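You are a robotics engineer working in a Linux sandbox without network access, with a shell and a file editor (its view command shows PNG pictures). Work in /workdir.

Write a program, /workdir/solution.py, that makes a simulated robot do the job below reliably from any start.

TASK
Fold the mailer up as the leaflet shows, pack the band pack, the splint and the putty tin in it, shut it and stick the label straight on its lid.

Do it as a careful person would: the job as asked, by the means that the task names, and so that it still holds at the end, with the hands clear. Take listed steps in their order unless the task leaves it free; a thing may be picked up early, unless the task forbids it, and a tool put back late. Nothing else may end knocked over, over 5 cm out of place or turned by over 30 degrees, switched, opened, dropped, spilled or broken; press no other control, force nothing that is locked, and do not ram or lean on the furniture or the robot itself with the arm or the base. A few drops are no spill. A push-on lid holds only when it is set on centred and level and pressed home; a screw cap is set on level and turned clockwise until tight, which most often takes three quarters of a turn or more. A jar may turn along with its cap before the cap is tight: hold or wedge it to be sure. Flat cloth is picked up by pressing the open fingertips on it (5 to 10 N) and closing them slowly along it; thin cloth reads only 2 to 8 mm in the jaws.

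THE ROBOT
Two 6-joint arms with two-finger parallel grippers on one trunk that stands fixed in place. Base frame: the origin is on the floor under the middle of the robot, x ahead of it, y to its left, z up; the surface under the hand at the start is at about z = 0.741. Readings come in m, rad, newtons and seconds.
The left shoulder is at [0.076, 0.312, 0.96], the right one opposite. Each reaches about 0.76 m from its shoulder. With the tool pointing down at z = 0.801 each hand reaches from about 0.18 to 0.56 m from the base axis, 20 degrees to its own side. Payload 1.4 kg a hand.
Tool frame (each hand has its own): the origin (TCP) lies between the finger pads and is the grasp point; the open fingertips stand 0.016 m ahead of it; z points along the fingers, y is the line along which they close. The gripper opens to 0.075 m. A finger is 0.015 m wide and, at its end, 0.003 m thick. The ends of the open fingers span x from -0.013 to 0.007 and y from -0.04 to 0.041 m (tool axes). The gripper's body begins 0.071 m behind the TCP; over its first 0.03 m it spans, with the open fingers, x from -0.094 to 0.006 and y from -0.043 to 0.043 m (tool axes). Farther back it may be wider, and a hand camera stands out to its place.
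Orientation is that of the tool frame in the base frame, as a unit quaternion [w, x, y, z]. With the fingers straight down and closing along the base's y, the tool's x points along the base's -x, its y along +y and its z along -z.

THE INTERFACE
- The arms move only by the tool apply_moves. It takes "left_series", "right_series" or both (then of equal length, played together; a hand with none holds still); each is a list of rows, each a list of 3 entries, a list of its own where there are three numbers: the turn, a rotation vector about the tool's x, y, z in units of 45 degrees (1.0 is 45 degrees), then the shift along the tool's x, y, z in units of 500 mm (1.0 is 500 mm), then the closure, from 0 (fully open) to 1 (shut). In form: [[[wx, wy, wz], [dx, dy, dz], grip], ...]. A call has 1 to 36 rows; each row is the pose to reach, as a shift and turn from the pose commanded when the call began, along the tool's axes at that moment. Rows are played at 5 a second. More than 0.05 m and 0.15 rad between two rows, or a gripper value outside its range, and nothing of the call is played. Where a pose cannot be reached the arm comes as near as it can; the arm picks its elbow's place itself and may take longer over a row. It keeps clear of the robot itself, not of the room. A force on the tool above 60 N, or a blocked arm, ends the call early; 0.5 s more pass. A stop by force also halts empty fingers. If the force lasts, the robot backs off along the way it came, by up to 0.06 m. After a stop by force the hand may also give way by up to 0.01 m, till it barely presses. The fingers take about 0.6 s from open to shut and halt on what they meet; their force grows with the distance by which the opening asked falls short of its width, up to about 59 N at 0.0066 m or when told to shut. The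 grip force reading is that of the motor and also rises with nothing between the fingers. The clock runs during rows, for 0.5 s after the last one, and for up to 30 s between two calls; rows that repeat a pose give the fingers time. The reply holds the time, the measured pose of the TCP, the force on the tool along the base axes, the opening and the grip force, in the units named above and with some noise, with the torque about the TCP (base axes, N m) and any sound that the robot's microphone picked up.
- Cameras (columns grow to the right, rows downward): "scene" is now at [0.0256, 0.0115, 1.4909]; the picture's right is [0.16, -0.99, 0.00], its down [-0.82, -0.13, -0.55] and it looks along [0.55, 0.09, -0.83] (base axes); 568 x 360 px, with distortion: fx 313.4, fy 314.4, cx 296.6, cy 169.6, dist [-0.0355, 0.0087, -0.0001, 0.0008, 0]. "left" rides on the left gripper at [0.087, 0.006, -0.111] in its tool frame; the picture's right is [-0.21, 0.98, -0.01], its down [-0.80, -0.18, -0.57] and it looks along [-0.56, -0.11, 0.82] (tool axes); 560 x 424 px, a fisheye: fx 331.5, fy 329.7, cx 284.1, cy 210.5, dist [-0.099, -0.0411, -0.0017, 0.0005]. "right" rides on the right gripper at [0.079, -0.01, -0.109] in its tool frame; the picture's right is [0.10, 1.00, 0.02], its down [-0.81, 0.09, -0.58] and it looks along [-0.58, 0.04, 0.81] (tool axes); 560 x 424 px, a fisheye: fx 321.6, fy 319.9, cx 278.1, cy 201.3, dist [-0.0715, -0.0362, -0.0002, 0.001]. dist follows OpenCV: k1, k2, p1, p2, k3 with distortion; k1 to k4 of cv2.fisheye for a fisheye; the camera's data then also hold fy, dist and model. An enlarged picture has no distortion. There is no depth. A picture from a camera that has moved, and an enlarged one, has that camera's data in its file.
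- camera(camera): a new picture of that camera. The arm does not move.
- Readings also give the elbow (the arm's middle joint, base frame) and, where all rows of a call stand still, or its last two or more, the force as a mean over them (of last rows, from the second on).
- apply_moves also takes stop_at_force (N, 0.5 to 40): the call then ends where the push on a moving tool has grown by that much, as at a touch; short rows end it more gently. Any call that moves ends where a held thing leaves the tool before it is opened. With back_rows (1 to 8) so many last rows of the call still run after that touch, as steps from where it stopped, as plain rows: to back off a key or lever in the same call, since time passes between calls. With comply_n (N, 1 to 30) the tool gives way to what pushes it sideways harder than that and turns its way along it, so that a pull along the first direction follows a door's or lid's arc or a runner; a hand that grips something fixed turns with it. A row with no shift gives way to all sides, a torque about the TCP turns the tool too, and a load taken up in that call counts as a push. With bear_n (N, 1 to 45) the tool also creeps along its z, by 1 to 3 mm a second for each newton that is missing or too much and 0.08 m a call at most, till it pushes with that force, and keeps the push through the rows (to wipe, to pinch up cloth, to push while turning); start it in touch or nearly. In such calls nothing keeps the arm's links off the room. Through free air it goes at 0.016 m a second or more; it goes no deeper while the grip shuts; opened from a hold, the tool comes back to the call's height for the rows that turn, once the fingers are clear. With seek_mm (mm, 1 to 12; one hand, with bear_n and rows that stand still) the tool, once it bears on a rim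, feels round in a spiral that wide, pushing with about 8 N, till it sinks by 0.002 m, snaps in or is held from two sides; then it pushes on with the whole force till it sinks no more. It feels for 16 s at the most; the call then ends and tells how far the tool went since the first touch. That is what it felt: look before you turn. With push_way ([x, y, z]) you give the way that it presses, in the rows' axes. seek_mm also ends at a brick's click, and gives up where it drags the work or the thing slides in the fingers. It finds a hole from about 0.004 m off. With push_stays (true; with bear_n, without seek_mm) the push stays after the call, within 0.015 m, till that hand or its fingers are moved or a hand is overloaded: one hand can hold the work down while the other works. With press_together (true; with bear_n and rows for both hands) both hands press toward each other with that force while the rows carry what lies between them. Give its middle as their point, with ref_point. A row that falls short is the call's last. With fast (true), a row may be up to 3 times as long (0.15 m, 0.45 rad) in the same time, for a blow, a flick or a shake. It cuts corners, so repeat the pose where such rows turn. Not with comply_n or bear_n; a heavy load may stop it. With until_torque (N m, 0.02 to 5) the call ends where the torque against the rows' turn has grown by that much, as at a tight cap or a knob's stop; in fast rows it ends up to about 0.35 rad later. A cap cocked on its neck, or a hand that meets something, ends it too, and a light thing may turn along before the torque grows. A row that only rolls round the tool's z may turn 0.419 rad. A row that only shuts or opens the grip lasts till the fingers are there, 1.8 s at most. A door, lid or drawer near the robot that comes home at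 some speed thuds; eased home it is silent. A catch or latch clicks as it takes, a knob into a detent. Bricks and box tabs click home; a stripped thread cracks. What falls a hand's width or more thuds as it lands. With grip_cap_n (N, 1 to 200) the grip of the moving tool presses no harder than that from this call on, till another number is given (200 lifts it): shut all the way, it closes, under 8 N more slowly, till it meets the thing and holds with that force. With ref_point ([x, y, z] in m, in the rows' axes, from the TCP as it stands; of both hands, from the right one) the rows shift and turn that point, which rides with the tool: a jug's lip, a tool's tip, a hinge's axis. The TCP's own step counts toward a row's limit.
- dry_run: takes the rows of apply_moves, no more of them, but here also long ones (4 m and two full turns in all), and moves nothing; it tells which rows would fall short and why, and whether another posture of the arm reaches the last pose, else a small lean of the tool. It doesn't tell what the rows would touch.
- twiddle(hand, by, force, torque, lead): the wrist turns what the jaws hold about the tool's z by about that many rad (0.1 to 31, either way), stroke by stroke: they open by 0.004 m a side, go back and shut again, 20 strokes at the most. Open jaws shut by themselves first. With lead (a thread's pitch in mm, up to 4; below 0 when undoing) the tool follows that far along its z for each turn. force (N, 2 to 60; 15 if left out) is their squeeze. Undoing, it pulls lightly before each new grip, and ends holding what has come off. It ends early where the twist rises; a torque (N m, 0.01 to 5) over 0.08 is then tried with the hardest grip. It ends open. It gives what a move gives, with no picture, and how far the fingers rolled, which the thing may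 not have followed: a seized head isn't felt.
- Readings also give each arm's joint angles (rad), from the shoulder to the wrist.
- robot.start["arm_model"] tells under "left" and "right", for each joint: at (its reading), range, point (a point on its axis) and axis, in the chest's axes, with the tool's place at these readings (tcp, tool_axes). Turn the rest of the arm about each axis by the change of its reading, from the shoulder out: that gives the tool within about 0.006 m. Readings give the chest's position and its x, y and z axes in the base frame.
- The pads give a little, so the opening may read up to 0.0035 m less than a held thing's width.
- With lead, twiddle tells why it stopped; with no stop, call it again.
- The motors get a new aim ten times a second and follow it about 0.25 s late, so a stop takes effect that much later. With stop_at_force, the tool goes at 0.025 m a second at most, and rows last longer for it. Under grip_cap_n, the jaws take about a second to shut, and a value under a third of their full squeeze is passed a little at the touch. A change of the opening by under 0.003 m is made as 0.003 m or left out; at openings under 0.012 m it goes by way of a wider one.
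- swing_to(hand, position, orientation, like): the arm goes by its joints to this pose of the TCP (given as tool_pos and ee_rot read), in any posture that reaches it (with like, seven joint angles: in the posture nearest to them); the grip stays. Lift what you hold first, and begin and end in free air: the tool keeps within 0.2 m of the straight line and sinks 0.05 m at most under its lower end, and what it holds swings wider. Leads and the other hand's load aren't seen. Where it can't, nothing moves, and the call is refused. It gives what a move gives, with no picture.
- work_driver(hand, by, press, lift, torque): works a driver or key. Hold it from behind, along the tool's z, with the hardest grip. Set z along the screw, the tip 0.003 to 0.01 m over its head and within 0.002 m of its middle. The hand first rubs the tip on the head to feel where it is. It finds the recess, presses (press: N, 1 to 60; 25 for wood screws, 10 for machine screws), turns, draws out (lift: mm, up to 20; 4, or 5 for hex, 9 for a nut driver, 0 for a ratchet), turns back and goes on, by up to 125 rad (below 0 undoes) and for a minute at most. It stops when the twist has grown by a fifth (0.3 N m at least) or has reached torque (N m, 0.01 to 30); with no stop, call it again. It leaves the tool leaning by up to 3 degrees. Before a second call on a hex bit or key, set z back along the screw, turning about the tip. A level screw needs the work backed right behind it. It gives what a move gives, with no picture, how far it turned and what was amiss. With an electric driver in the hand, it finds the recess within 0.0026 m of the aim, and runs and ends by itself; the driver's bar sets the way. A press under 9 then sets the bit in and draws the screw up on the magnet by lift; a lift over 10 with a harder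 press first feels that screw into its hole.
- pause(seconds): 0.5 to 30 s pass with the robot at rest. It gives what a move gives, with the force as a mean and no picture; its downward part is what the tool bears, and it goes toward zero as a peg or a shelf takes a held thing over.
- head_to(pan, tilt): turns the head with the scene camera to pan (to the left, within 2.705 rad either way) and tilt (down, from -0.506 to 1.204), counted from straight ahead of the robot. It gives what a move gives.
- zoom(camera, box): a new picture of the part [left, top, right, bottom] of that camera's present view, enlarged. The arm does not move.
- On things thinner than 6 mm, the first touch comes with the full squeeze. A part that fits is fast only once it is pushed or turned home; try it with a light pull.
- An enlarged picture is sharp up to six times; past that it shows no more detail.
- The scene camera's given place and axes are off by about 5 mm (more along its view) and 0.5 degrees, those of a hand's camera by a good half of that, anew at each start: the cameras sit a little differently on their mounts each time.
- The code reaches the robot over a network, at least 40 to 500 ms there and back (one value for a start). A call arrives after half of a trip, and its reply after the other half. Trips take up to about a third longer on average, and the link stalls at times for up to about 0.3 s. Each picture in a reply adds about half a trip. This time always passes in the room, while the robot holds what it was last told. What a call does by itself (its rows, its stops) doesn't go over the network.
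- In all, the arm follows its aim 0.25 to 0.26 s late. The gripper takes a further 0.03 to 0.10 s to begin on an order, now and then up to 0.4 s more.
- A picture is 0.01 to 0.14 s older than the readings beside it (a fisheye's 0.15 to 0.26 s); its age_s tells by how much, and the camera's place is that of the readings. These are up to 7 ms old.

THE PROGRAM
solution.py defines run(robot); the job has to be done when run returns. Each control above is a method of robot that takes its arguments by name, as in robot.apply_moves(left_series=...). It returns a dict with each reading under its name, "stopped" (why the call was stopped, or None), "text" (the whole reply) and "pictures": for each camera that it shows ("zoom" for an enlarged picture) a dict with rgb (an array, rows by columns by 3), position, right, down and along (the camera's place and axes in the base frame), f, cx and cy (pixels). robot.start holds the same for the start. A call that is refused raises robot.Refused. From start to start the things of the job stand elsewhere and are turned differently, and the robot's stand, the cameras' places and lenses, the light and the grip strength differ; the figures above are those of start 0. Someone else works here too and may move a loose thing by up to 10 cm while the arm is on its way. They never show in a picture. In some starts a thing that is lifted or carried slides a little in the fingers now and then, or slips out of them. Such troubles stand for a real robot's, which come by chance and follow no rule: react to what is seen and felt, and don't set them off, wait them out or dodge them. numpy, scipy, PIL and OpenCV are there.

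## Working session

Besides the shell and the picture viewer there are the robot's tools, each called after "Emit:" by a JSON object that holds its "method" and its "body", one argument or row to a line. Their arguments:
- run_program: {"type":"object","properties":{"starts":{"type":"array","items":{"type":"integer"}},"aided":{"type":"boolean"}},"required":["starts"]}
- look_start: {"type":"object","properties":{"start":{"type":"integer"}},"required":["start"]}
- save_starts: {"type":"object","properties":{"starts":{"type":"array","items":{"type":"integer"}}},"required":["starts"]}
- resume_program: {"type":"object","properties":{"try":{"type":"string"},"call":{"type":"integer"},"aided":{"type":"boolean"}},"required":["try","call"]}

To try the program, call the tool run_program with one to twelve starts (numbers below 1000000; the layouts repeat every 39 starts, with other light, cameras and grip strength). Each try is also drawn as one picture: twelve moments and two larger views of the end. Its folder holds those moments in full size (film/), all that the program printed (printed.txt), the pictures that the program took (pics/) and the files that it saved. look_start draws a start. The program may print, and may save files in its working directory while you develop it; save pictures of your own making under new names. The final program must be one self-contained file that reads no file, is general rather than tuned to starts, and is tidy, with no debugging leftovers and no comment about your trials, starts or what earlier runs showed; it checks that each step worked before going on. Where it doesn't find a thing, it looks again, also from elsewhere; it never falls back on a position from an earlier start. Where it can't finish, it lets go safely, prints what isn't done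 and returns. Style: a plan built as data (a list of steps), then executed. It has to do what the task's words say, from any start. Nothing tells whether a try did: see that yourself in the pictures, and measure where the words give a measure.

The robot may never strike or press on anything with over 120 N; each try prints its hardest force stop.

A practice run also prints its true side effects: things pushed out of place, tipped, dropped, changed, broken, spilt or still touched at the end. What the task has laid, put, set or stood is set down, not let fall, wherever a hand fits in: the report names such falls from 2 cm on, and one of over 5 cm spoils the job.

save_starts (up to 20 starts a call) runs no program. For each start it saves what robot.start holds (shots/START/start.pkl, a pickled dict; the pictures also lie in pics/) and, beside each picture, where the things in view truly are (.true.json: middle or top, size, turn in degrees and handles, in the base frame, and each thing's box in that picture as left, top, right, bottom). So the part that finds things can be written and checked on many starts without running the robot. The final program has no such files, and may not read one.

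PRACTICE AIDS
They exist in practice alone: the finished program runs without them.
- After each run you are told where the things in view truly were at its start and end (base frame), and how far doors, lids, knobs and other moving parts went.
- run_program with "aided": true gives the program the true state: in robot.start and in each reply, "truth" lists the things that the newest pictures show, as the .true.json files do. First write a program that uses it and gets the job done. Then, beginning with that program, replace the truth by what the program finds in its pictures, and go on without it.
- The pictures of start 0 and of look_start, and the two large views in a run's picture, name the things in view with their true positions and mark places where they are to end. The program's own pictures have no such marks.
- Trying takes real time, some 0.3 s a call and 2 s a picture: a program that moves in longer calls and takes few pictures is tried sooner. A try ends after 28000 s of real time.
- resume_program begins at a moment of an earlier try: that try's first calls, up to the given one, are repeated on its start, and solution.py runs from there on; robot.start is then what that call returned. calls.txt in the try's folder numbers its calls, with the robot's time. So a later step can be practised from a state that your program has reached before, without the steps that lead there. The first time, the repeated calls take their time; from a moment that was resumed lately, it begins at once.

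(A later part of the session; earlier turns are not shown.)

```bash
cd /workdir && cat src/core.py && cat exp/dev.py
```

```text
import contextlib
import copy
import math
import re
from collections import Counter
from dataclasses import dataclass, field, replace
from functools import partial
from itertools import combinations, product
from typing import Callable

import cv2
import numpy as np
from scipy.ndimage import binary_fill_holes, minimum_filter1d
from scipy.optimize import least_squares
from scipy.sparse.csgraph import dijkstra
from scipy.spatial.transform import Rotation

MM = 0.001
DEG = math.pi / 180
EX, EY, EZ = np.eye(3)
HANDS = ("left", "right")
OTHER = {"left": "right", "right": "left"}
SIDE = {"left": -1, "right": 1}


class Trouble(Exception):
    """Something that did not work."""


# ---------------------------------------------------------------- geometry
# Poses are 4 x 4 matrices. Most functions also take stacks of them.

def unit(v):
    v = np.asarray(v, float)
    return v / (np.linalg.norm(v, axis=-1, keepdims=True) + 1e-12)


def rot(vector):
    vector = np.array(vector, float)
    return cv2.Rodrigues(vector)[0] if vector.ndim == 1 else Rotation.from_rotvec(vector).as_matrix()


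def rotvec(matrix):
    return Rotation.from_matrix(np.array(matrix)).as_rotvec()


def pose(turn=None, place=(0, 0, 0)):
    turn, place = np.eye(3) if turn is None else turn, np.asarray(place, float)
    T = np.zeros(np.broadcast_shapes(turn.shape[:-2], place.shape[:-1]) + (4, 4))
    T[..., :3, :3], T[..., :3, 3], T[..., 3, 3] = turn, place, 1
    return T


def level(x, y, z, yaw):
    T = pose(None, np.stack(np.broadcast_arrays(x, y, z, yaw)[:3], -1))
    T[..., 0, 0], T[..., 0, 1], T[..., 1, 0], T[..., 1, 1] = np.cos(yaw), -np.sin(yaw), np.sin(yaw), np.cos(yaw)
    return T


def yaw_of(T):
    return np.arctan2(T[..., 1, 0], T[..., 0, 0])


def inverse(T):
    back = np.swapaxes(T[..., :3, :3], -1, -2)
    return pose(back, -(back @ T[..., :3, 3:])[..., 0])


def apply(T, points):
    """Points taken through a pose; a stack of poses gives a stack of point sets."""
    points = np.asarray(points, float)
    shift = T[..., None, :3, 3] if T.ndim > 2 and points.ndim > 1 else T[..., :3, 3]
    return points @ np.swapaxes(T[..., :3, :3], -1, -2) + shift


def axes(z, x):
    """The turn whose z axis is z and whose x axis is as near x as it can be."""
    z = unit(z)
    x = unit(np.asarray(x, float) - z * np.dot(x, z))
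    return np.column_stack([x, np.cross(z, x), z])


def about(point, vector):
    """A turn by a rotation vector about a line through a point."""
    R = rot(vector)
    return pose(R, point - R @ np.asarray(point, float))


def blend(A, B, share):
    share = np.asarray(share, float)[..., None]
    turn = rotvec(A[:3, :3].T @ B[:3, :3])
    return pose(A[:3, :3] @ rot(turn * share), A[:3, 3] + (B[:3, 3] - A[:3, 3]) * share)


def gap(A, B):
    """Distance and angle between poses."""
    cosine = (np.sum(A[..., :3, :3] * B[..., :3, :3], axis=(-1, -2)) - 1) / 2
    return np.linalg.norm(A[..., :3, 3] - B[..., :3, 3], axis=-1), np.arccos(np.clip(cosine, -1, 1))


def wrap(angle, period=2 * math.pi):
    return (angle + period / 2) % period - period / 2


def along_outline(corners, step):
    """Points on a closed outline, and the outline's direction at each."""
    points, ways = [], []
    for a, b in zip(corners, np.roll(corners, -1, 0)):
        count = max(1, round(np.linalg.norm(b - a) / step))
        points.append(a + np.outer((np.arange(count) + 0.5) / count, b - a))
        ways.append(np.tile(unit(b - a), (count, 1)))
    return np.vstack(points), np.vstack(ways)


# ---------------------------------------------------------------- arms
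# Joint vectors: base yaw, shoulder, elbow, wrist pitch, wrist yaw, roll, with the same signs for both arms.

ARM_BASE = {"left": np.array([0.06, 0.3, 0.96]), "right": np.array([0.06, -0.3, 0.96])}
LINKS = np.array([[0.02, 0, 0], [0, 0, 0.264], [0.245, 0, 0.06], [0.074, 0, 0], [0, 0, 0], [0.1663, 0, -0.044]])
JOINT_AXES = np.array([EZ, EY, EY, EY, -EZ, EX])
JOINT_SKEWS = np.array([np.cross(np.eye(3), axis) for axis in JOINT_AXES])
FLANGE = np.array([[0.0, 0, 1], [0, 1, 0], [-1, 0, 0]])
JOINT_LOW = np.array([-2.5, -1.535, -1.535, -1.535, -1.535, -2.059])
JOINT_HIGH = np.array([2.5, 2.059, 1.483, 1.535, 1.535, 2.059])
JOINT_STIFFNESS = np.array([80.0, 80, 80, 10, 10, 10])
JOINT_LAG = np.array([0.003, 0.007, 0.005, 0.005, 0.006, 0.004])
TIP = (-1 * MM, 0, 16 * MM)
PALM = (7 * MM, 0, -62 * MM)


def reading_from_joints(hand, q):
    s = SIDE[hand]
    return [float(v) for v in (s * q[0], q[1], 0, q[2] + math.pi / 2, q[3], s * q[4] + math.pi / 2, s * q[5])]


def forward(hand, q):
    """The tool's pose, and a point on each joint's axis with that axis."""
    q = np.asarray(q, float)
    R, p = np.broadcast_to(np.eye(3), q.shape[:-1] + (3, 3)), np.broadcast_to(ARM_BASE[hand], q.shape[:-1] + (3,))
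    points, lines = [], []
    for j, skew in enumerate(JOINT_SKEWS):
        points.append(p)
        lines.append(R @ JOINT_AXES[j])
        angle = q[..., j, None, None]
        R = R @ (np.eye(3) + np.sin(angle) * skew + (1 - np.cos(angle)) * (skew @ skew))
        p = p + R @ LINKS[j]
    return pose(R @ FLANGE, p), np.stack(points, -2), np.stack(lines, -2)


def joint_room(q):
    return np.minimum(q - JOINT_LOW, JOINT_HIGH - q).min(-1)


def solve_arm(hand, T):
    """Joints for a tool pose, elbow up, and their least distance from a limit (below 0: out of reach)."""
    F = T[..., :3, :3] @ FLANGE.T
    x, y, z = np.moveaxis(T[..., :3, 3] - F @ LINKS[5] - ARM_BASE[hand], -1, 0)
    yaw = np.arctan2(y, x)
    c, s = np.cos(yaw)[..., None], np.sin(yaw)[..., None]
    ahead, across = c * F[..., 0, :] + s * F[..., 1, :], c * F[..., 1, :] - s * F[..., 0, :]
    side = -np.arcsin(np.clip(across[..., 0], -1, 1))
    pitch = np.arctan2(-F[..., 2, 0], ahead[..., 0])
    roll = np.arctan2(-across[..., 2], across[..., 1])
    r = np.hypot(x, y) - LINKS[0, 0] - LINKS[3, 0] * np.cos(pitch)
    h = z + LINKS[3, 0] * np.sin(pitch)
    upper, fore, span = LINKS[1, 2], math.hypot(LINKS[2, 0], LINKS[2, 2]), np.hypot(r, h)
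    bend = np.arccos(np.clip((span ** 2 - upper ** 2 - fore ** 2) / (2 * upper * fore), -1, 1))
    shoulder = np.arctan2(r, h) - np.arctan2(fore * np.sin(bend), upper + fore * np.cos(bend))
    elbow = bend - math.atan2(LINKS[2, 0], LINKS[2, 2])
    q = np.stack([yaw, shoulder, elbow, wrap(pitch - shoulder - elbow), side, roll], -1)
    return q, np.minimum(joint_room(q), 8 * (upper + fore - 0.005 - span))


def pushing(hand, T, force, at=TIP):
    """The pose to ask of the soft joints so that a point of the tool, stopped at T, pushes with this force."""
    q = solve_arm(hand, T)[0]
    _, points, lines = forward(hand, q)
    levers = np.cross(lines, apply(T, at)[..., None, :] - points)
    return forward(hand, q + (levers @ np.asarray(force, float)[..., None])[..., 0] / JOINT_STIFFNESS)[0]


def gravity_torques(hand, q):
    T, points, lines = forward(hand, q)
    middles = np.concatenate([(points[..., 1:4, :] + points[..., 2:5, :]) / 2, points[..., 4:5, :],
                              apply(T, [-0.044, 0, -0.095])[..., None, :]], -2)
    weights = -9.81 * np.triu(np.tile([1.24, 0.85, 0.46, 0.35, 0.6], (6, 1)), -1)
    moments = weights @ middles - weights.sum(1)[:, None] * points
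    return lines[..., 0] * moments[..., 1] - lines[..., 1] * moments[..., 0]


# ---------------------------------------------------------------- cameras

class View:
    """A picture with its camera's lens and place."""

    def __init__(self, data):
        self.rgb = cv2.GaussianBlur(np.asarray(data["rgb"], np.float32), (0, 0), 0.8)
        u, _, vt = np.linalg.svd(np.column_stack([data["right"], data["down"], data["along"]]))
        self.given = pose(u @ vt, data["position"])
        self.pose = self.given
        self.focal = np.array([data["f"], data.get("fy", data["f"])], float)
        self.centre = np.array([data["cx"], data["cy"]], float)
        self.model = data.get("model")
        self.dist = np.asarray(data.get("dist", np.zeros(5)), float)
        self.size = np.array(self.rgb.shape[1::-1])

    def project(self, points, place=None):
        T = self.pose if place is None else place
        c = (np.asarray(points, float) - T[:3, 3]) @ T[:3, :3]
        k = self.dist
        if self.model == "fisheye":
            r = np.hypot(c[..., 0], c[..., 1]) + 1e-12
            t = np.minimum(np.arctan2(r, c[..., 2]), 1.25)
            t2 = t * t
            xy = c[..., :2] * (t * (1 + t2 * (k[0] + t2 * (k[1] + t2 * (k[2] + t2 * k[3])))) / r)[..., None]
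        else:
            xy = c[..., :2] / np.maximum(c[..., 2:], 1e-3)
            if self.model:
                x, y = xy[..., 0], xy[..., 1]
                r2 = np.minimum(x * x + y * y, 3.0)
                g = 1 + r2 * (k[0] + r2 * (k[1] + r2 * k[4]))
                xy = np.stack([x * g + 2 * k[2] * x * y + k[3] * (r2 + 2 * x * x),
                               y * g + 2 * k[3] * x * y + k[2] * (r2 + 2 * y * y)], -1)
        return xy * self.focal + self.centre

    def rays(self, pixels):
        xy = (np.asarray(pixels, float) - self.centre) / self.focal
        k = self.dist
        if self.model == "fisheye":
            d = np.linalg.norm(xy, axis=-1, keepdims=True) + 1e-12
            t = np.linspace(0, 1.2, 240)
            t = np.interp(d, t * (1 + k[0] * t ** 2 + k[1] * t ** 4 + k[2] * t ** 6 + k[3] * t ** 8), t)
            c = np.concatenate([xy / d * np.sin(t), np.cos(t)], -1)
        else:
            if self.model:
                xy = cv2.undistortPoints(xy.reshape(-1, 1, 2), np.eye(3), k).reshape(xy.shape)
            c = np.concatenate([xy, np.ones_like(xy[..., :1])], -1)
            c /= np.linalg.norm(c, axis=-1, keepdims=True)
        return c @ self.pose[:3, :3].T

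    def on_plane(self, pixels, height):
        d, o = self.rays(pixels), self.pose[:3, 3]
        return o + d * ((height - o[2]) / np.minimum(d[..., 2:], -1e-3))

    def inside(self, pixels, border=2):
        return np.all((pixels >= border) & (pixels <= self.size - 1 - border), axis=-1)


def sample(image, pixels):
    """Values of an image at a grid of fractional pixels."""
    pixels = np.asarray(pixels, np.float32)
    return cv2.remap(image, pixels[..., 0], pixels[..., 1], cv2.INTER_LINEAR, borderMode=cv2.BORDER_REPLICATE)


def read_pose(reply, hand):
    w, x, y, z = reply[hand + "_ee_rot"]
    return pose(Rotation.from_quat([x, y, z, w]).as_matrix(), reply[hand + "_tool_pos"])


def quaternion(T):
    x, y, z, w = Rotation.from_matrix(T[:3, :3]).as_quat()
    return [float(w), float(x), float(y), float(z)]


# ---- development helpers
import time,pickle,traceback,base64,zlib
np.set_printoptions(formatter={'float':lambda v:'%.0f'%v},linewidth=200)
_LOG=open('log.txt','w')
NOW=[0,0];FELL=[];UNTIL=[]
def log(*a):
    _LOG.write(' '.join(map(str,a))+'\n');_LOG.flush()
def print(*a): log('PRINT',*a)
TRUE_NAMES={'front wall':'front','back wall':'back','lid':'lid','tuck flap':'tuck'};SHORT={'front':'F','back':'B','lid':'lid','tuck':'tuck'}
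for _s in HANDS:
    for _n,_m,_k in (('front ear','front ear','fe'),('back ear','back ear','be'),('outer wall','outer','o'),('wall top','top','t'),('inner wall','inner','i'),('lid wing','wing','w')):
        TRUE_NAMES[f'{_s} {_n}']=f'{_s} {_m}';SHORT[f'{_s} {_m}']=_s[0].upper()+_k
TRUTH={};TRUE_ANGLES={};FRESH=set()
def take_truth(r):
    if r.get('truth'): FRESH.clear()
    for t in r.get('truth') or []:
        TRUTH[t['name']]=t
        if 'now' in t and t['name'][7:] in TRUE_NAMES: TRUE_ANGLES[TRUE_NAMES[t['name'][7:]]]=t['now'];FRESH.add(TRUE_NAMES[t['name'][7:]])
KNOWN=('stops so far','time_s','chest','head pan','left joints','right joints')+tuple(h+'_'+k for h in HANDS for k in ('tool','ee','contact','moment','opening','grip','joint','elbow','mean'))
def callers(n=7): return '>'.join(f.name for f in traceback.extract_stack()[-n-2:-2] if f.name[0] not in '_<' and f.name not in('play','move','note','execute','perform'))
def wrapped(owner,name):
    def deco(f):
        space=globals() if owner is None else None
        old=space[name] if space else getattr(owner,name)
        def _new(*a,**k): return f(old,*a,**k)
        space.__setitem__(name,_new) if space else setattr(owner,name,_new)
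    return deco
@wrapped(Eyes,'corrected')
def _(old,self,r,camera):
    _moved(r);return old(self,r,camera)
def _moved(r):
    before=dict(TRUTH);take_truth(r);NOW[1]+=1
    if any(TRUTH[n]['centre'][2]<.6 for n in ('mailer',*ITEMS) if n in TRUTH) and not FELL: FELL.append(1);raise RuntimeError('fell')
    for n in ('mailer','label',*ITEMS):
        c,d=before.get(n),TRUTH.get(n)
        if c and not VERB[0] and (math.dist(c['centre'],d['centre'])>.004 or abs(c['yaw']-d['yaw'])>2) and not (n!='mailer' and re.search('carry|label',callers(14))) and not (n=='mailer' and re.search('slide|drag',callers(14))):
            log('   MOVED',n,f"[{NOW[0]:.0f}s]",np.subtract(d['centre'],c['centre'])*1000,'%.0f'%(d['yaw']-c['yaw']),callers())
@wrapped(Rig,'note')
def _(old,self,r):
    NOW[0]=r['time_s'];_moved(r)
    e=' ; '.join(l for l in r['text'].replace(r['stopped'] or '@','').split('\n') if l and not l.startswith(KNOWN))
    if e or r['stopped']: log('   >>',f"[{r['time_s']:.0f}s]",r['stopped'] or '',e[:200],callers())
    return old(self,r)
def true_mailer():
    m=TRUTH['mailer'];return level(*m['centre'][:2],(m['centre'][2]+sum(m['foot_top_z']))/3-0.0015,m['yaw']*DEG)
def pstr(T): return f"{T[:3,3]*1000} {yaw_of(T)/DEG:.0f}"
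def estr(T,t,period=360): return f"err{(T[:2,3]-t['centre'][:2])*1000} {wrap(yaw_of(T)/DEG-t['yaw'],period):.1f}" if t else ''
def astr(b):
    s=''
    for n,k in SHORT.items():
        a,t=b.angles[n],TRUE_ANGLES.get(n,0)
        if 'top' in n: continue
        if 'inner' in n: h=n.split()[0];a,t=rolled(b.angles,h),t+TRUE_ANGLES.get(h+' top',0)
        if n in b.locked_creases() and (n not in FRESH or abs(a-t)<4): continue
        if abs(a)>2.5 or n in FRESH and abs(t)>4: s+=f" {k}={a:.0f}"+(f"(!{t:.0f})" if n in FRESH and abs(a-t)>4 else '')
    return s
@wrapped(MailerFit,'track')
def _(old,*a):
    r=old(*a);COVER.append(r[2]);return r
COVER=[]
@wrapped(None,'find_mailer')
def _(old,b):
    COVER.clear();t=time.process_time()
    try: old(b)
    finally: log(f"  SEEN [{NOW[0]:.0f}s] {pstr(b.mailer)} {estr(b.mailer,TRUTH.get('mailer'))} c{np.array(COVER)*100} {time.process_time()-t:.0f}s |"+astr(b))
@wrapped(None,'find_blank')
def _(old,b):
    old(b);log(f"  BLANK {pstr(b.mailer)} {estr(b.mailer,TRUTH.get('mailer'))} dz{(b.mailer[2,3]-true_mailer()[2,3])*1e3 if TRUTH else 0:.1f} edge {b.edge[0]:.3f} {b.edge[1]:.2f}")
@wrapped(None,'find_item')
def _(old,b,n):
    was=b.items.get(n)
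    try: old(b,n)
    except Trouble: log('  ITEM',n,'NOT FOUND');raise
    i,t=b.items[n],TRUTH.get(n)
    if not was or gap(was.place,i.place)[0]>.003 or 'pack' in callers(2): log(f"  ITEM {n} {pstr(i.place)} {estr(i.place,t,180)} size{i.size*1e3}",*((np.array(t['size'])*1e3,'tilt',t['tilt']) if t else ()),'in',pstr(inverse(b.mailer)@i.place))
@wrapped(None,'find_label')
def _(old,b):
    old(b);t=TRUTH.get('label');log(f"  LABEL {pstr(b.label)} {estr(b.label,t)}",'dz%.1f'%((b.label[2,3]-t['centre'][2])*1e3) if t else '')
def snapshot(b):
    d={k:v for k,v in vars(b).items() if k not in('rig','arms','eyes','random','items')};d['items']={n:vars(i) for n,i in b.items.items()}
    return dict(bench=d,arms={h:(a.errors,a.mount) for h,a in b.arms.items()},correction=b.eyes.correction,call=NOW[1])
SNAPS=[]
@wrapped(None,'perform')
def _(old,b,step,attempt):
    SNAPS.append(pickle.loads(pickle.dumps(snapshot(b))));pickle.dump(SNAPS,open('snaps.pkl','wb'))
    log(f"STEP [{NOW[0]:.0f}s #{NOW[1]}] {step.what} ({attempt}) cpu {time.process_time():.0f}");old(b,step,attempt)
@wrapped(Trouble,'__init__')
def _(old,self,*a):
    old(self,*a);self.where=callers(6)
Trouble.__str__=lambda self:self.args[0]+' @'+self.where
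def resumed(robot,blob):
    s=pickle.loads(zlib.decompress(base64.b64decode(blob)));r=robot.pause(seconds=0.5)
    for h in HANDS: r['pictures'].update(robot.camera(camera=h)['pictures'])
    robot.start=r;b=Bench(Rig(robot));vars(b).update(s['bench']);b.items={n:Item(**i) for n,i in b.items.items()};b.eyes.correction=s['correction']
    for h,a in b.arms.items(): a.errors,a.mount=s['arms'][h];b.rig.come_to_rest(h)
    b.eyes.turn(HEAD_POSES[0]);NOW[1]+=s['call']+3;return b
def state(b,tag,*hands):
    s=f"   [{NOW[0]:.0f}s] {tag}: ";Mi=inverse(b.mailer)
    for h in hands:
        a=b.arms[h];s+=f"{h[0]} tip{apply(Mi@a.at,TIP)*1000} z{(Mi@a.at)[:3,2]*9} F{Mi[:3,:3]@a.force} o{a.opening*1000:.0f} "
    log(s,' '.join(f"{SHORT[n]}={a:.0f}" for n,a in TRUE_ANGLES.items() if n in FRESH and abs(a-b.seen[n])>5))
VERB=[0];SHOT=[]
@wrapped(Bench,'play')
def _(old,self,*sts,**k):
    n=len(sts[0].stops);step=VERB[0] or n
    for i in range(0,n,step):
        ps=[st[i:i+step] for st in sts];old(self,*ps,**k)
        if SHOT and not k: shot(self,*SHOT)
        if VERB[0] or not k and n>5: state(self,f"{i+len(ps[0].stops)}/{n} lag"+''.join(f"{self.mailer[:3,:3].T@self.short_of(p)*1000}" for p in ps),*[p.hand for p in ps],*(self.holds if not VERB[0] or HOLDS else ()))
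HOLDS=[]
def shot(b,p=(0,0,30),w=.16): b.eyes.close_up(apply(b.mailer,np.array(p)*MM),w,w*.7)
def why(b,hand,stop):
    r=b.room(hand,stop.angles,stop.without,(PARKED[OTHER[hand]],1.));T=b.mailer@stop.poses;ok=solve_arm(hand,T)[1]>.04
    log('why: reach',ok.sum(),'of',len(ok));T=T[ok]
    if not len(T): return
    g=r.clearance(T,stop.closure,True);F=folded({**b.angles,**stop.angles})
    for k in np.argsort(-g)[:1]:
        parts={n:apply(b.mailer@F[n],PANEL_POINTS[n]) for n in PANELS if n not in stop.without};parts={n:p[p[:,2]>b.mailer[2,3]+.005] for n,p in parts.items()};parts.update({n:p for n,p in b.things.items() if n not in stop.without})
        far=whole_arm(OTHER[hand],PARKED[OTHER[hand]],1.)
        base=Room(b.arms[hand],r.table,np.zeros((0,3)),far).clearance(T[k:k+1],stop.closure,True)[0]
        gs={n:Room(b.arms[hand],-1,p,far).clearance(T[k:k+1],stop.closure,True)[0] for n,p in parts.items() if len(p)}
        log('  why z',(inverse(b.mailer)@T[k])[:3,2]*9,'x',(inverse(b.mailer)@T[k])[:3,0]*9,'table/trunk %.0f other %.0f'%(base*1e3,r.from_robot(T[k:k+1],stop.closure)[0]*1e3),{n:round(v*1e3) for n,v in gs.items() if v<.006})
WHY=[1]
@wrapped(Bench,'plan')
def _(old,self,hand,*choices):
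    try: return old(self,hand,*choices)
    except Trouble as e:
        m=re.search(r'stop (\d+)',str(e))
        if m and WHY[0] and not re.search('dragging|at_ear|carrying|rehearse',callers(12)): why(self,hand,choices[-1][int(m[1])])
        raise
@wrapped(Room,'route')
def _(old,self,start,goal,closure,random):
    try: return old(self,start,goal,closure,random)
    except Trouble:
        E=np.array([start,goal]);log('why route: gaps',self.clearance(E,closure)*1e3,'robot',self.from_robot(E,closure)*1e3,'room',solve_arm(self.hand,E)[1]*100,'at',(E[:,:3,3]*1e3).ravel(),closure);raise
@wrapped(None,'camera_over_blank')
def _(old,view,mailer):
    NOW[1]+=1;guess=view.pose;c=old(view,mailer);CAL.append('-' if c is None else '%.0f/%.1f'%(gap(guess,c)[0]*1e3,gap(guess,c)[1]/DEG))
    if len(CAL)==10: log('  CAL',*CAL);CAL.clear()
    return c
CAL=[]
for _n in ('drag',):
    @wrapped(None,_n)
    def _(old,b,frames,n=_n):
        old(b,frames);log(f"  {n.upper()} {len(frames)} to {pstr(frames[-1])}, got to {pstr(b.mailer)}")
for _n in ('carry','hook'):
    @wrapped(None,_n)
    def _(old,b,name,*a,n=_n):
        s=pstr(b.items[name].place);old(b,name,*a);log(f"  {n.upper()} {name} {s} to {pstr(b.items[name].place)}")
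@wrapped(Bench,'rehearse')
def _(old,b,action,mailer,items=()):
    def act(*a):
        try: action(*a)
        except Trouble as e: log('   not at',pstr(mailer),e.args[0][4:],'hold'*('hold' in e.where),*items);raise
    return old(b,act,mailer,items)
@wrapped(None,'execute')
def _(old,b,plan):
    t=time.time()
    if UNTIL: plan=plan[:[s.what for s in plan].index(UNTIL[0])]
    try: return old(b,plan)
    except Exception: log('CRASH',*['\n  '+l.strip()[:170] for l in traceback.format_exc().split('\n') if l.strip() and l.strip()[0] not in '~^'][-5:]);return []
    finally: SNAPS.append(snapshot(b));pickle.dump(SNAPS,open('snaps.pkl','wb'));log(f"END [{NOW[0]:.0f}s #{NOW[1]}] real {time.time()-t:.0f} cpu {time.process_time():.0f}")

BADS=[]
@wrapped(MailerFit,'track')
def _(old,self,mailer,guesses,turns):
    r=old(self,mailer,guesses,turns);A=r[1];T={n:TRUE_ANGLES[n] for n in FRESH}
    e=max([abs(A[n]-T[n]) for n in T if not re.search('top|inner',n)]+[abs(rolled(A,h)-rolled(T,h)) for h in HANDS if h+' top' in T and h+' inner' in T]+[0])
    if e>9 or r[2]<.88 or 20<guesses[-1]['lid']: BADS.append(dict(call=NOW[1],pose=self.view.pose,height=self.height,locked=self.locked,mailer=mailer,guesses=guesses,turns=list(turns),truth=T,e=e));pickle.dump(BADS,open('bads.pkl','wb'))
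    return r
EYE=[]
def hand_shot(b,hand,tag,**k):
    b.rig.wait();r=b.rig.robot.camera(camera=hand);_moved(r);a=b.arms[hand];p=dict(r['pictures'][hand]);p['rgb']=cv2.imencode('.png',p['rgb'])[1]
    EYE.append(dict(tag=tag,call=NOW[1],pic=p,pose=a.at@a.camera_mount(),tool=a.at,mailer=b.mailer,label=b.label,truth=copy.deepcopy({n:TRUTH.get(n) for n in ('label','mailer',*ITEMS)}),**k));pickle.dump(EYE,open('eye.pkl','wb'))
@wrapped(Bench,'begin')
def _(old,b,st):
    r=old(b,st);c=callers(3)
    if c.endswith('stick_label') and len(st.stops)<12: hand_shot(b,st.hand,'label')
    return r
@wrapped(Bench,'home_in')
def _(old,b,hand,*a):
    old(b,hand,*a)
    if callers(3).endswith('stick_label') and b.holds: hand_shot(b,hand,'hanging');shot(b,(0,0,90));t=TRUTH.get('label');log('   hanging',*((np.array(t['centre'])*1e3,t['yaw'],t['tilt']) if t else ()))
@wrapped(None,'has_moved')
def _(old,*a):
    NOW[1]+=1;return old(*a)
LABELS=[]
@wrapped(None,'fit_label')
def _(old,*a):
    LABELS.append(old(*a));return LABELS[-1]
@wrapped(None,'is_labelled')
def _(old,b):
    r=old(b);L=LABELS[-1];log('  LABELLED',r,L is not None and pstr(inverse(b.mailer)@L))
    if TRUTH: t,m=TRUTH['label'],TRUTH['mailer'];log('  STUCK',apply(inverse(level(*m['centre'][:2],b.mailer[2,3],m['yaw']*DEG)),np.array(t['centre']))*1e3,'yaw',t['yaw']-m['yaw'],'tilt',t['tilt'],'lid',TRUE_ANGLES['lid'])
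    return r
@wrapped(Bench,'play')
def _(old,b,*sts,**k):
    old(b,*sts,**k)
    if callers(3).endswith('shut_lid') and TRUTH:
        T=TRUE_ANGLES;log(f"   LID {sts[0].stops[-1].angles['lid']:.0f}: tip{b.tip('left')} box{b.mailer[:3,:3].T@(np.array(TRUTH['mailer']['centre'])-b.mailer[:3,3])*1e3}",*(SHORT[n]+' %.0f'%T[n]+'?'*(n not in FRESH) for n in ('lid','tuck') if n in T))
```

```bash
cd /workdir && for s in 344 346 340; do echo == $s; sh s.sh 169_start$s "stick the label" | cut -c1-220 | head -24; done; cat exp/q1.py; cat s.sh
```

```text
== 344
@#614] stick label on (0); MOVED mailer [-5 -6 0] -1 ; MOVED mailer [-6 -17 0] -1 ; MOVED mailer [6 -10 0] -1 stick_label>step_back>travel>follow; lid=90; STUCK [458 -93 165] yaw -87.0 tilt 90 lid 91.0
#648] stick label on (1); lid=90; STUCK [458 -93 165] yaw -87.0 tilt 90 lid 91.0;PRINT Could not stick label on: label is not to be seen @stick_label>find_label>search.
#662] stick label on (2); lid=90; STUCK [458 -93 165] yaw -87.0 tilt 90 lid 91.0;PRINT Could not stick label on: label is not to be seen @stick_label>find_label>search.
#679] stick label on (3); lid=90; STUCK [458 -93 165] yaw -87.0 tilt 90 lid 91.0;PRINT Could not stick label on: label is not to be seen @stick_label>find_label>search.;PRINT NOT DONE;

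== 346
@#550] stick label on (0); MOVED mailer [-8 -7 0] -1 ; MOVED mailer [-14 -10 0] -5 ; MOVED mailer [-4 0 0] -2 ; MOVED mailer [10 -29 18] 0 stick_label>step_back>travel>follow; MOVED mailer [0 9 -18] -1 step_back>travel>l
#581] stick label on (1); lid=90 Lw=84(!89); STUCK [466 -13 170] yaw -79.0 tilt 90 lid 91.1;PRINT Could not stick label on: label is not to be seen @stick_label>find_label>search.
#595] stick label on (2); lid=90 Lw=84(!89); STUCK [466 -13 170] yaw -79.0 tilt 90 lid 91.1;PRINT Could not stick label on: label is not to be seen @stick_label>find_label>search.
#612] stick label on (3); lid=90 Lw=84(!89); STUCK [466 -13 170] yaw -79.0 tilt 90 lid 91.1;PRINT Could not stick label on: label is not to be seen @stick_label>find_label>search.;PRINT NOT DONE;

== 340
@#569] stick label on (0); lid=90 Lw=85(!89); STUCK [18 1 57] yaw 0.0 tilt 2 lid 91.1;PRINT Done.;

def lab(b,tag):
    hand_shot(b,'right',tag);shot(b,(40,0,66),.11);t,m=TRUTH['label'],TRUTH['mailer'];state(b,tag,'right')
    log('      label',apply(inverse(level(*m['centre'][:2],b.mailer[2,3],m['yaw']*DEG)),np.array(t['centre']))*1e3,'yaw',t['yaw']-m['yaw'],'tilt',t['tilt'])
def go(b):
    find_mailer(b);find_label(b)
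    peeling, laying, pressing = plan_labelling(b)
    peel_label(b, peeling)
    b.hold([(-70, y) for y in (-20, 0)], laying, pressing, press=9, height=66)
    b.play(laying[:1]);b.home_in("right", laying.poses[0]);b.play(laying[1:-3]);b.rig.wait(2);lab(b,'laid')
    log(inverse(b.mailer)@laying.poses[-4]*100)
    b.play(laying[-3:-2]);lab(b,'open')
    b.play(laying[-2:-1]);lab(b,'out1');log(b.short_of(laying[-2:-1])*1e3)
    b.play(laying[-1:]);lab(b,'out2');log(b.short_of(laying[-1:])*1e3)
    pull=laying[-1:];held=apply(pull.poses[0],TIP)
    for twist in (-7,7,-14,14):
        b.play(replace(pull, poses=about(held, EZ * twist * DEG) @ pull.poses));lab(b,f'tw{twist}');log(b.short_of(pull)*1e3)
        if np.linalg.norm(b.short_of(pull))<.02: break
# sh s.sh RUN FROMPATTERN [TOPATTERN]: one line a step
awk -v a="$2" -v b="${3:-@@@}" '/^STEP/{if($0~a)p=1; if($0~b)p=0} p' runs/$1/log.txt | grep -E "${G:-STEP|SEEN|>>|PRINT|DRAG|CRASH|STUCK|MOVED}" | sed -E 's/\[[0-9]+s\] //; s/ cpu [0-9]+//; s/SEEN.*\|//; s/^STEP \[[0-9]+s /@/; s/\(the readings.*one//; s/; the commanded pose is now the measured one//; s/stopped in row//; s/the force on the tool passed its limit at/FORCE/; s/out of reach, approached as far as the arm can//; s/the held thing left the tool/slip/; s/, got to.*//; s/Not done:.*/NOT DONE/; s/ the / /g' | sed -E "s/${X:-@@@}//g" | tr -s ' ' | tr '\n' ';' | sed 's/;@#/\n#/g' | cut -c1-${W:-260}; echo
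```

```bash
cd /workdir && for s in 344 346 340; do echo == $s; awk '/^STEP.*stick the label on \(0/{p=1} /^STEP.*stick the label on \(1/{p=0} p' runs/169_start$s/log.txt | cut -c1-200; done; grep -h -E "laid|open|out|tw|label" runs/170*/log.txt | cut -c1-160 | head -30
```

```text
== 344
STEP [1310s #614] stick the label on (0) cpu 118
  LABEL [626 -122 830] -67 err[-6 1] -0.3 dz11.8
   hanging [425 24 872] -89.0 43
   MOVED mailer [1376s] [-5 -6 0] -1 
   MOVED mailer [1383s] [-6 -17 0] -1 
   [1389s] 44/44 lag[-55 -2 -3]: r tip[39 -24 88] z[-1 2 -9] F[10 -3 6] o0 l tip[-66 -30 64] z[6 3 -6] F[-0 -1 10] o0  tuck=88
   MOVED mailer [1393s] [6 -10 0] -1 stick_label>step_back>travel>follow
  SEEN [1398s] [403 7 755] -93 err[-3 1] -0.7 c[99] 0s | lid=90
  LABELLED False False
  STUCK [458 -93 165] yaw -87.0 tilt 90 lid 91.0
== 346
STEP [1220s #550] stick the label on (0) cpu 114
  LABEL [591 -272 824] -65 err[-1 3] 0.0 dz9.8
   hanging [430 28 869] -91.0 43
   MOVED mailer [1286s] [-8 -7 0] -1 
   MOVED mailer [1292s] [-14 -10 0] -5 
   MOVED mailer [1298s] [-4 0 0] -2 
   [1298s] 44/44 lag[-34 -11 -1]: r tip[18 -15 86] z[-2 2 -8] F[8 0 2] o0 l tip[-62 -38 63] z[6 3 -6] F[1 -1 10] o0  tuck=88
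   MOVED mailer [1303s] [10 -29 18] 0 stick_label>step_back>travel>follow
   MOVED mailer [1304s] [0 9 -18] -1 step_back>travel>let_go
  SEEN [1307s] [400 8 749] -101 err[-1 1] 0.3 c[96] 0s | lid=90 Lw=84(!89)
  LABELLED False False
  STUCK [466 -13 170] yaw -79.0 tilt 90 lid 91.1
== 340
STEP [1332s #569] stick the label on (0) cpu 112
  LABEL [633 -179 831] -84 err[4 6] 0.4 dz6.8
   hanging [428 18 878] -89.0 43
   [1414s] 44/44 lag[-0 1 0]: r tip[-16 -27 84] z[-3 2 -8] F[-4 5 -0] o0 l tip[-71 -23 63] z[5 3 -6] F[-1 -0 10] o0  tuck=88
  SEEN [1423s] [416 36 756] -89 err[5 5] -0.1 c[96] 0s | lid=90 Lw=85(!89)
  LABELLED True [18 -1 65] 0
  STUCK [18 1 57] yaw 0.0 tilt 2 lid 91.1
END [1423s #601] real 2744 cpu 118
PRINT Done.
   MOVED label [1346s] [-100 72 -8] -15 
   MOVED label [1351s] [-101 76 -10] -14 
   MOVED label [1355s] [-13 -3 -58] 0 
   [1359s] laid: r tip[57 -33 75] z[0 8 -5] F[0 -1 0] o0  
      label [17 2 59] yaw 0.0 tilt 1
   [1361s] open: r tip[56 -30 82] z[0 8 -5] F[0 0 -2] o14  
      label [16 2 60] yaw 1.0 tilt 2
   MOVED label [1363s] [-1 0 -8] 0 
   [1364s] out1: r tip[76 -49 93] z[0 8 -5] F[-0 -0 -1] o14  
      label [16 1 52] yaw 1.0 tilt 2
   [1367s] out2: r tip[113 -71 97] z[0 8 -5] F[0 1 -0] o14  tuck=89
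      label [16 1 52] yaw 1.0 tilt 2
   [1370s] tw-7: r tip[114 -72 97] z[1 8 -5] F[1 0 0] o14  tuck=89
      label [16 1 52] yaw 1.0 tilt 2
```

```bash
cd /workdir && sed -n 1,175p src/motion.py
```

```text
# ---------------------------------------------------------------- keeping clear

FULL_OPENING = 75 * MM
DRAWN_BACK = pose(None, -0.055 * EZ)


def arm_balls(hand, q):
    """Balls that cover an arm from its upper arm to its wrist: centres and radii."""
    _, points, lines = forward(hand, q)
    shoulder, elbow, knuckle, wrist = (points[..., j, :] for j in (1, 2, 3, 4))
    crook = elbow + 0.055 * unit(np.cross(knuckle - elbow, lines[..., 2, :]))
    centres = [wrist - 0.01 * lines[..., 4, :], wrist - 0.07 * lines[..., 4, :], knuckle]
    centres += [knuckle + (crook - knuckle) * s for s in (0.25, 0.5, 0.75, 1)] + [elbow, (shoulder + 2 * elbow) / 3]
    return np.stack(centres, -2), np.array([44, 46, 54, 40, 40, 45, 50, 58, 52]) * MM


def gripper_balls(T, closure):
    half = (1 - closure) * FULL_OPENING / 2 / MM
    balls = [(-44, 0, -115, 40), (86, 0, -122, 20), (50, 0, -122, 12), (15, 0, -122, 12)]
    for s in (-1, 1):
        balls += [(x, s * max(20, half + 10), -70, 33) for x in (-15, -72)]
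        balls += [(-20, s * half, -32, 28), (-3, s * half, 2, 14)]
    balls = np.array(balls) * MM
    return apply(T, balls[:, :3]), balls[:, 3]


def whole_arm(hand, T, closure):
    """Balls for an arm and its gripper at one or more poses, in one list."""
    T = np.reshape(T, (-1, 4, 4))
    (a, ra), (b, rb) = arm_balls(hand, solve_arm(hand, T)[0]), gripper_balls(T, closure)
    return np.concatenate([a, b], 1).reshape(-1, 3), np.tile(np.concatenate([ra, rb]), len(T))


def from_gripper(x, y, z, closure):
    """Roughly how far points in the tool's frame are from the gripper, all in mm."""
    half = (1 - closure) * FULL_OPENING / 2 / MM
    out, ahead, wide = np.abs(y) - half, z - 16, np.abs(x + 44) - 51
    finger = np.maximum.reduce([-out, out - 27, 0.94 * (out - 2.5) + 0.35 * ahead, wide, ahead, -66 - z,
                                0.79 * ahead - 0.61 * (x + 7)])
    plate = np.maximum.reduce([wide, np.abs(y) - 43, np.abs(z + 76) - 14])
    motor = np.maximum(np.sqrt((x + 47) ** 2 + y ** 2) - 34, np.abs(z + 120) - 35)
    camera = np.sqrt((x - np.clip(x, -20, 86)) ** 2 + y ** 2 + (z + 122) ** 2) - np.clip(x / 4, 8, 20)
    return np.minimum.reduce([finger, plate, motor, camera]), np.sqrt(x ** 2 + out ** 2 + ahead ** 2)


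def nearest(centres, radii, points, reach=0.0):
    """For each set of balls, its least distance from points (or from balls with the radii in reach)."""
    flat, points = centres.reshape(-1, 3).astype(np.float32), points.astype(np.float32)
    squares = (flat ** 2).sum(1)[:, None] - 2 * flat @ points.T + (points ** 2).sum(1)
    least = (np.sqrt(np.maximum(squares, 0)) - np.float32(reach)).min(1)
    return (least.reshape(centres.shape[:2]) - radii).min(1)


class Room:
    """What one arm has to keep clear of: the table, points of things, the other arm and the robot's trunk."""

    def __init__(self, arm, table, points, other):
        self.arm, self.hand, self.load, self.table, self.points, self.other = arm, arm.hand, arm.load, table, points, other

    def from_other_arm(self, T, closure):
        (arm, arm_radii), (tool, tool_radii) = arm_balls(self.hand, solve_arm(self.hand, T)[0]), gripper_balls(T, closure)
        return nearest(np.concatenate([arm, tool], 1), np.concatenate([arm_radii, tool_radii]), *self.other)

    def from_robot(self, T, closure):
        """The least gap to the other arm and the trunk. The robot guards its trunk by the poses that it reads."""
        q, half = self.arm.read_joints(T), (1 - closure) * FULL_OPENING / 2 / MM
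        tool = np.array([(-44, 0, -85), (86, 0, -122), (0, half, 0), (0, -half, 0), (-30, half, -50), (-30, -half, -50)])
        parts = np.concatenate([apply(forward(self.hand, q)[0], tool * MM), arm_balls(self.hand, q)[0][:, [0, 2, 3, 4]]], 1)
        least_x = np.array([225, 182, 181, 181, 197, 197, 185, 205, 200, 195]) * MM
        trunk = np.maximum(parts[..., 0] - least_x, parts[..., 2] - 0.96).min(1)
        return np.minimum(self.from_other_arm(T, closure), trunk) - self.arm.wariness

    def clearance(self, T, closure, touching=False):
        """The least gap at each pose. A touching tool is forgiven what is close to its fingertips."""
        arm, arm_radii = arm_balls(self.hand, solve_arm(self.hand, T)[0])
        half = (1 - closure) * FULL_OPENING / 2 / MM
        corners = [(x, s * y, z) for x in (7, -95) for s in (-1, 1) for y, z in ((half + 27, -50), (43, -66))]
        corners += [(104, 0, -118), (90, 0, -104)] + ([] if touching else [(0, -half, 17), (0, half, 17)])
        gaps = np.minimum(apply(T, np.array(corners) * MM)[..., 2].min(1), (arm[..., 2] - arm_radii).min(1))
        gaps -= self.table + CARD
        gaps = np.minimum(gaps, self.from_robot(T, closure))
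        left = np.flatnonzero(gaps > -0.02) if len(self.points) else []
        for first in range(0, len(left), 100):
            some = left[first:first + 100]
            back = inverse(T[some]).astype(np.float32) / np.float32(MM)
            x, y, z = np.moveaxis(back[:, :3, :3] @ self.points.T.astype(np.float32) + back[:, :3, 3:], 1, 0)
            away, from_tips = from_gripper(x, y, z, closure)
            if touching:
                away += np.maximum(0, 16 - 0.3 * from_tips)
            gaps[some] = np.minimum.reduce([gaps[some], away.min(1) * MM + self.arm.leeway * touching,
                                            nearest(arm[some, :6], arm_radii[:6], self.points)])
        if self.load and len(self.points) and not touching:
            gaps = np.minimum(gaps, nearest(T[:, None, :3, 3], self.load, self.points))
        return gaps

    def route(self, start, goal, closure, random):
        """Joint vectors of a free way between two poses."""
        ends = np.array([start, goal])
        end_joints, end_gaps = solve_arm(self.hand, ends)[0], self.clearance(ends, closure)
        weights = np.array([0.4, 0.4, 0.3, 0.2, 0.2, 0.12])

        def free(a, b, margin):
            q = np.linspace(a, b, 3 + int(np.linalg.norm((b - a) * weights) / 0.012))
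            off_ends = np.linalg.norm((q[:, None] - end_joints) * weights, axis=2)
            wanted = np.minimum(margin, (end_gaps - 0.002 + 0.08 * off_ends).min(1))
            return np.all(self.clearance(forward(self.hand, q)[0], closure) >= wanted)

        if free(*end_joints, 0.015):
            return end_joints
        for count, spread, margin in ((60, 0.05, 0.015), (200, 0.09, 0.015), (300, 0.04, 0.008), (400, 0.1, 0.004)):
            shares = np.clip(random.uniform(-0.5, 1.5, (count, 1)), 0, 1)
            T = forward(self.hand, end_joints[0] + shares * (end_joints[1] - end_joints[0]))[0]
            T[:, :3, 3] += (random.normal(0, 0.5, (count, 3)) + random.uniform(0, 2.5, (count, 1)) * EZ
                            - random.uniform(0, 1.5, (count, 1)) * T[:, :3, 2]) * spread
            T[:, :3, :3] = T[:, :3, :3] @ rot(random.normal(0, 2 * spread, (count, 3)))
            q, room = solve_arm(self.hand, T)
            nodes = np.vstack([end_joints, q[(room > 0.05) & (self.clearance(T, closure) > margin)]])
            lengths = np.linalg.norm((nodes[:, None] - nodes) * weights, axis=2) + 0.01
            lengths[0, 1] = lengths[1, 0] = 0
            tried = set()
            for _ in range(150):
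                before = dijkstra(lengths, indices=1, return_predecessors=True)[1]
                if before[0] < 0:
                    break
                way = [0]
                while way[-1] != 1:
                    way.append(before[way[-1]])
                for a, b in zip(way, way[1:]):
                    if (a, b) not in tried and not free(nodes[a], nodes[b], margin):
                        lengths[a, b] = lengths[b, a] = 0
                        for node in {a, b} - {0, 1}:
                            lengths[node] *= 1.15
                            lengths[:, node] *= 1.15
                        break
                    tried.add((a, b))
                else:
                    return nodes[way]
        raise Trouble(f"the {self.hand} hand has no free way")


def _turns():
    """Tool orientations spread over all that point down or sideways."""
    turns = []
    for tilt, count in ((0, 1), (12, 8), (24, 12), (35, 16), (45, 24), (54, 24), (66, 24), (78, 24), (90, 24)):
        for lean in np.arange(count) * 2 * math.pi / count:
            tip_over = rot(tilt * DEG * np.array([math.cos(lean), math.sin(lean), 0]))
            turns += [tip_over @ rot(EZ * heading * DEG) @ axes(-EZ, EX) for heading in range(0, 360, 15)]
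    return np.array(turns)


TURNS = _turns()


@dataclass
class Stop:
    """A station of a stroke: the tool poses that would do there, in the work's frame, and what each costs."""

    poses: np.ndarray
    costs: np.ndarray
    angles: dict = field(default_factory=dict)  # the mailer's creases by then
    force: tuple = (0, 0, 0)  # to push with
    at: tuple = TIP  # the point of the tool that pushes
    without: tuple = ()  # what may be brushed
    closure: float = 1.0
    speed: float = 0.07  # of the way to it
    grasps: np.ndarray = None  # for each pose, the number of its grasp: that stays the same from stop to stop
    draws_back: bool = False  # whether the open fingers have to come or go along their own line here
    swing: float = 42  # how far the tool may turn on the way to it


def closure_for(opening):
    return 1 - opening * MM / FULL_OPENING
```

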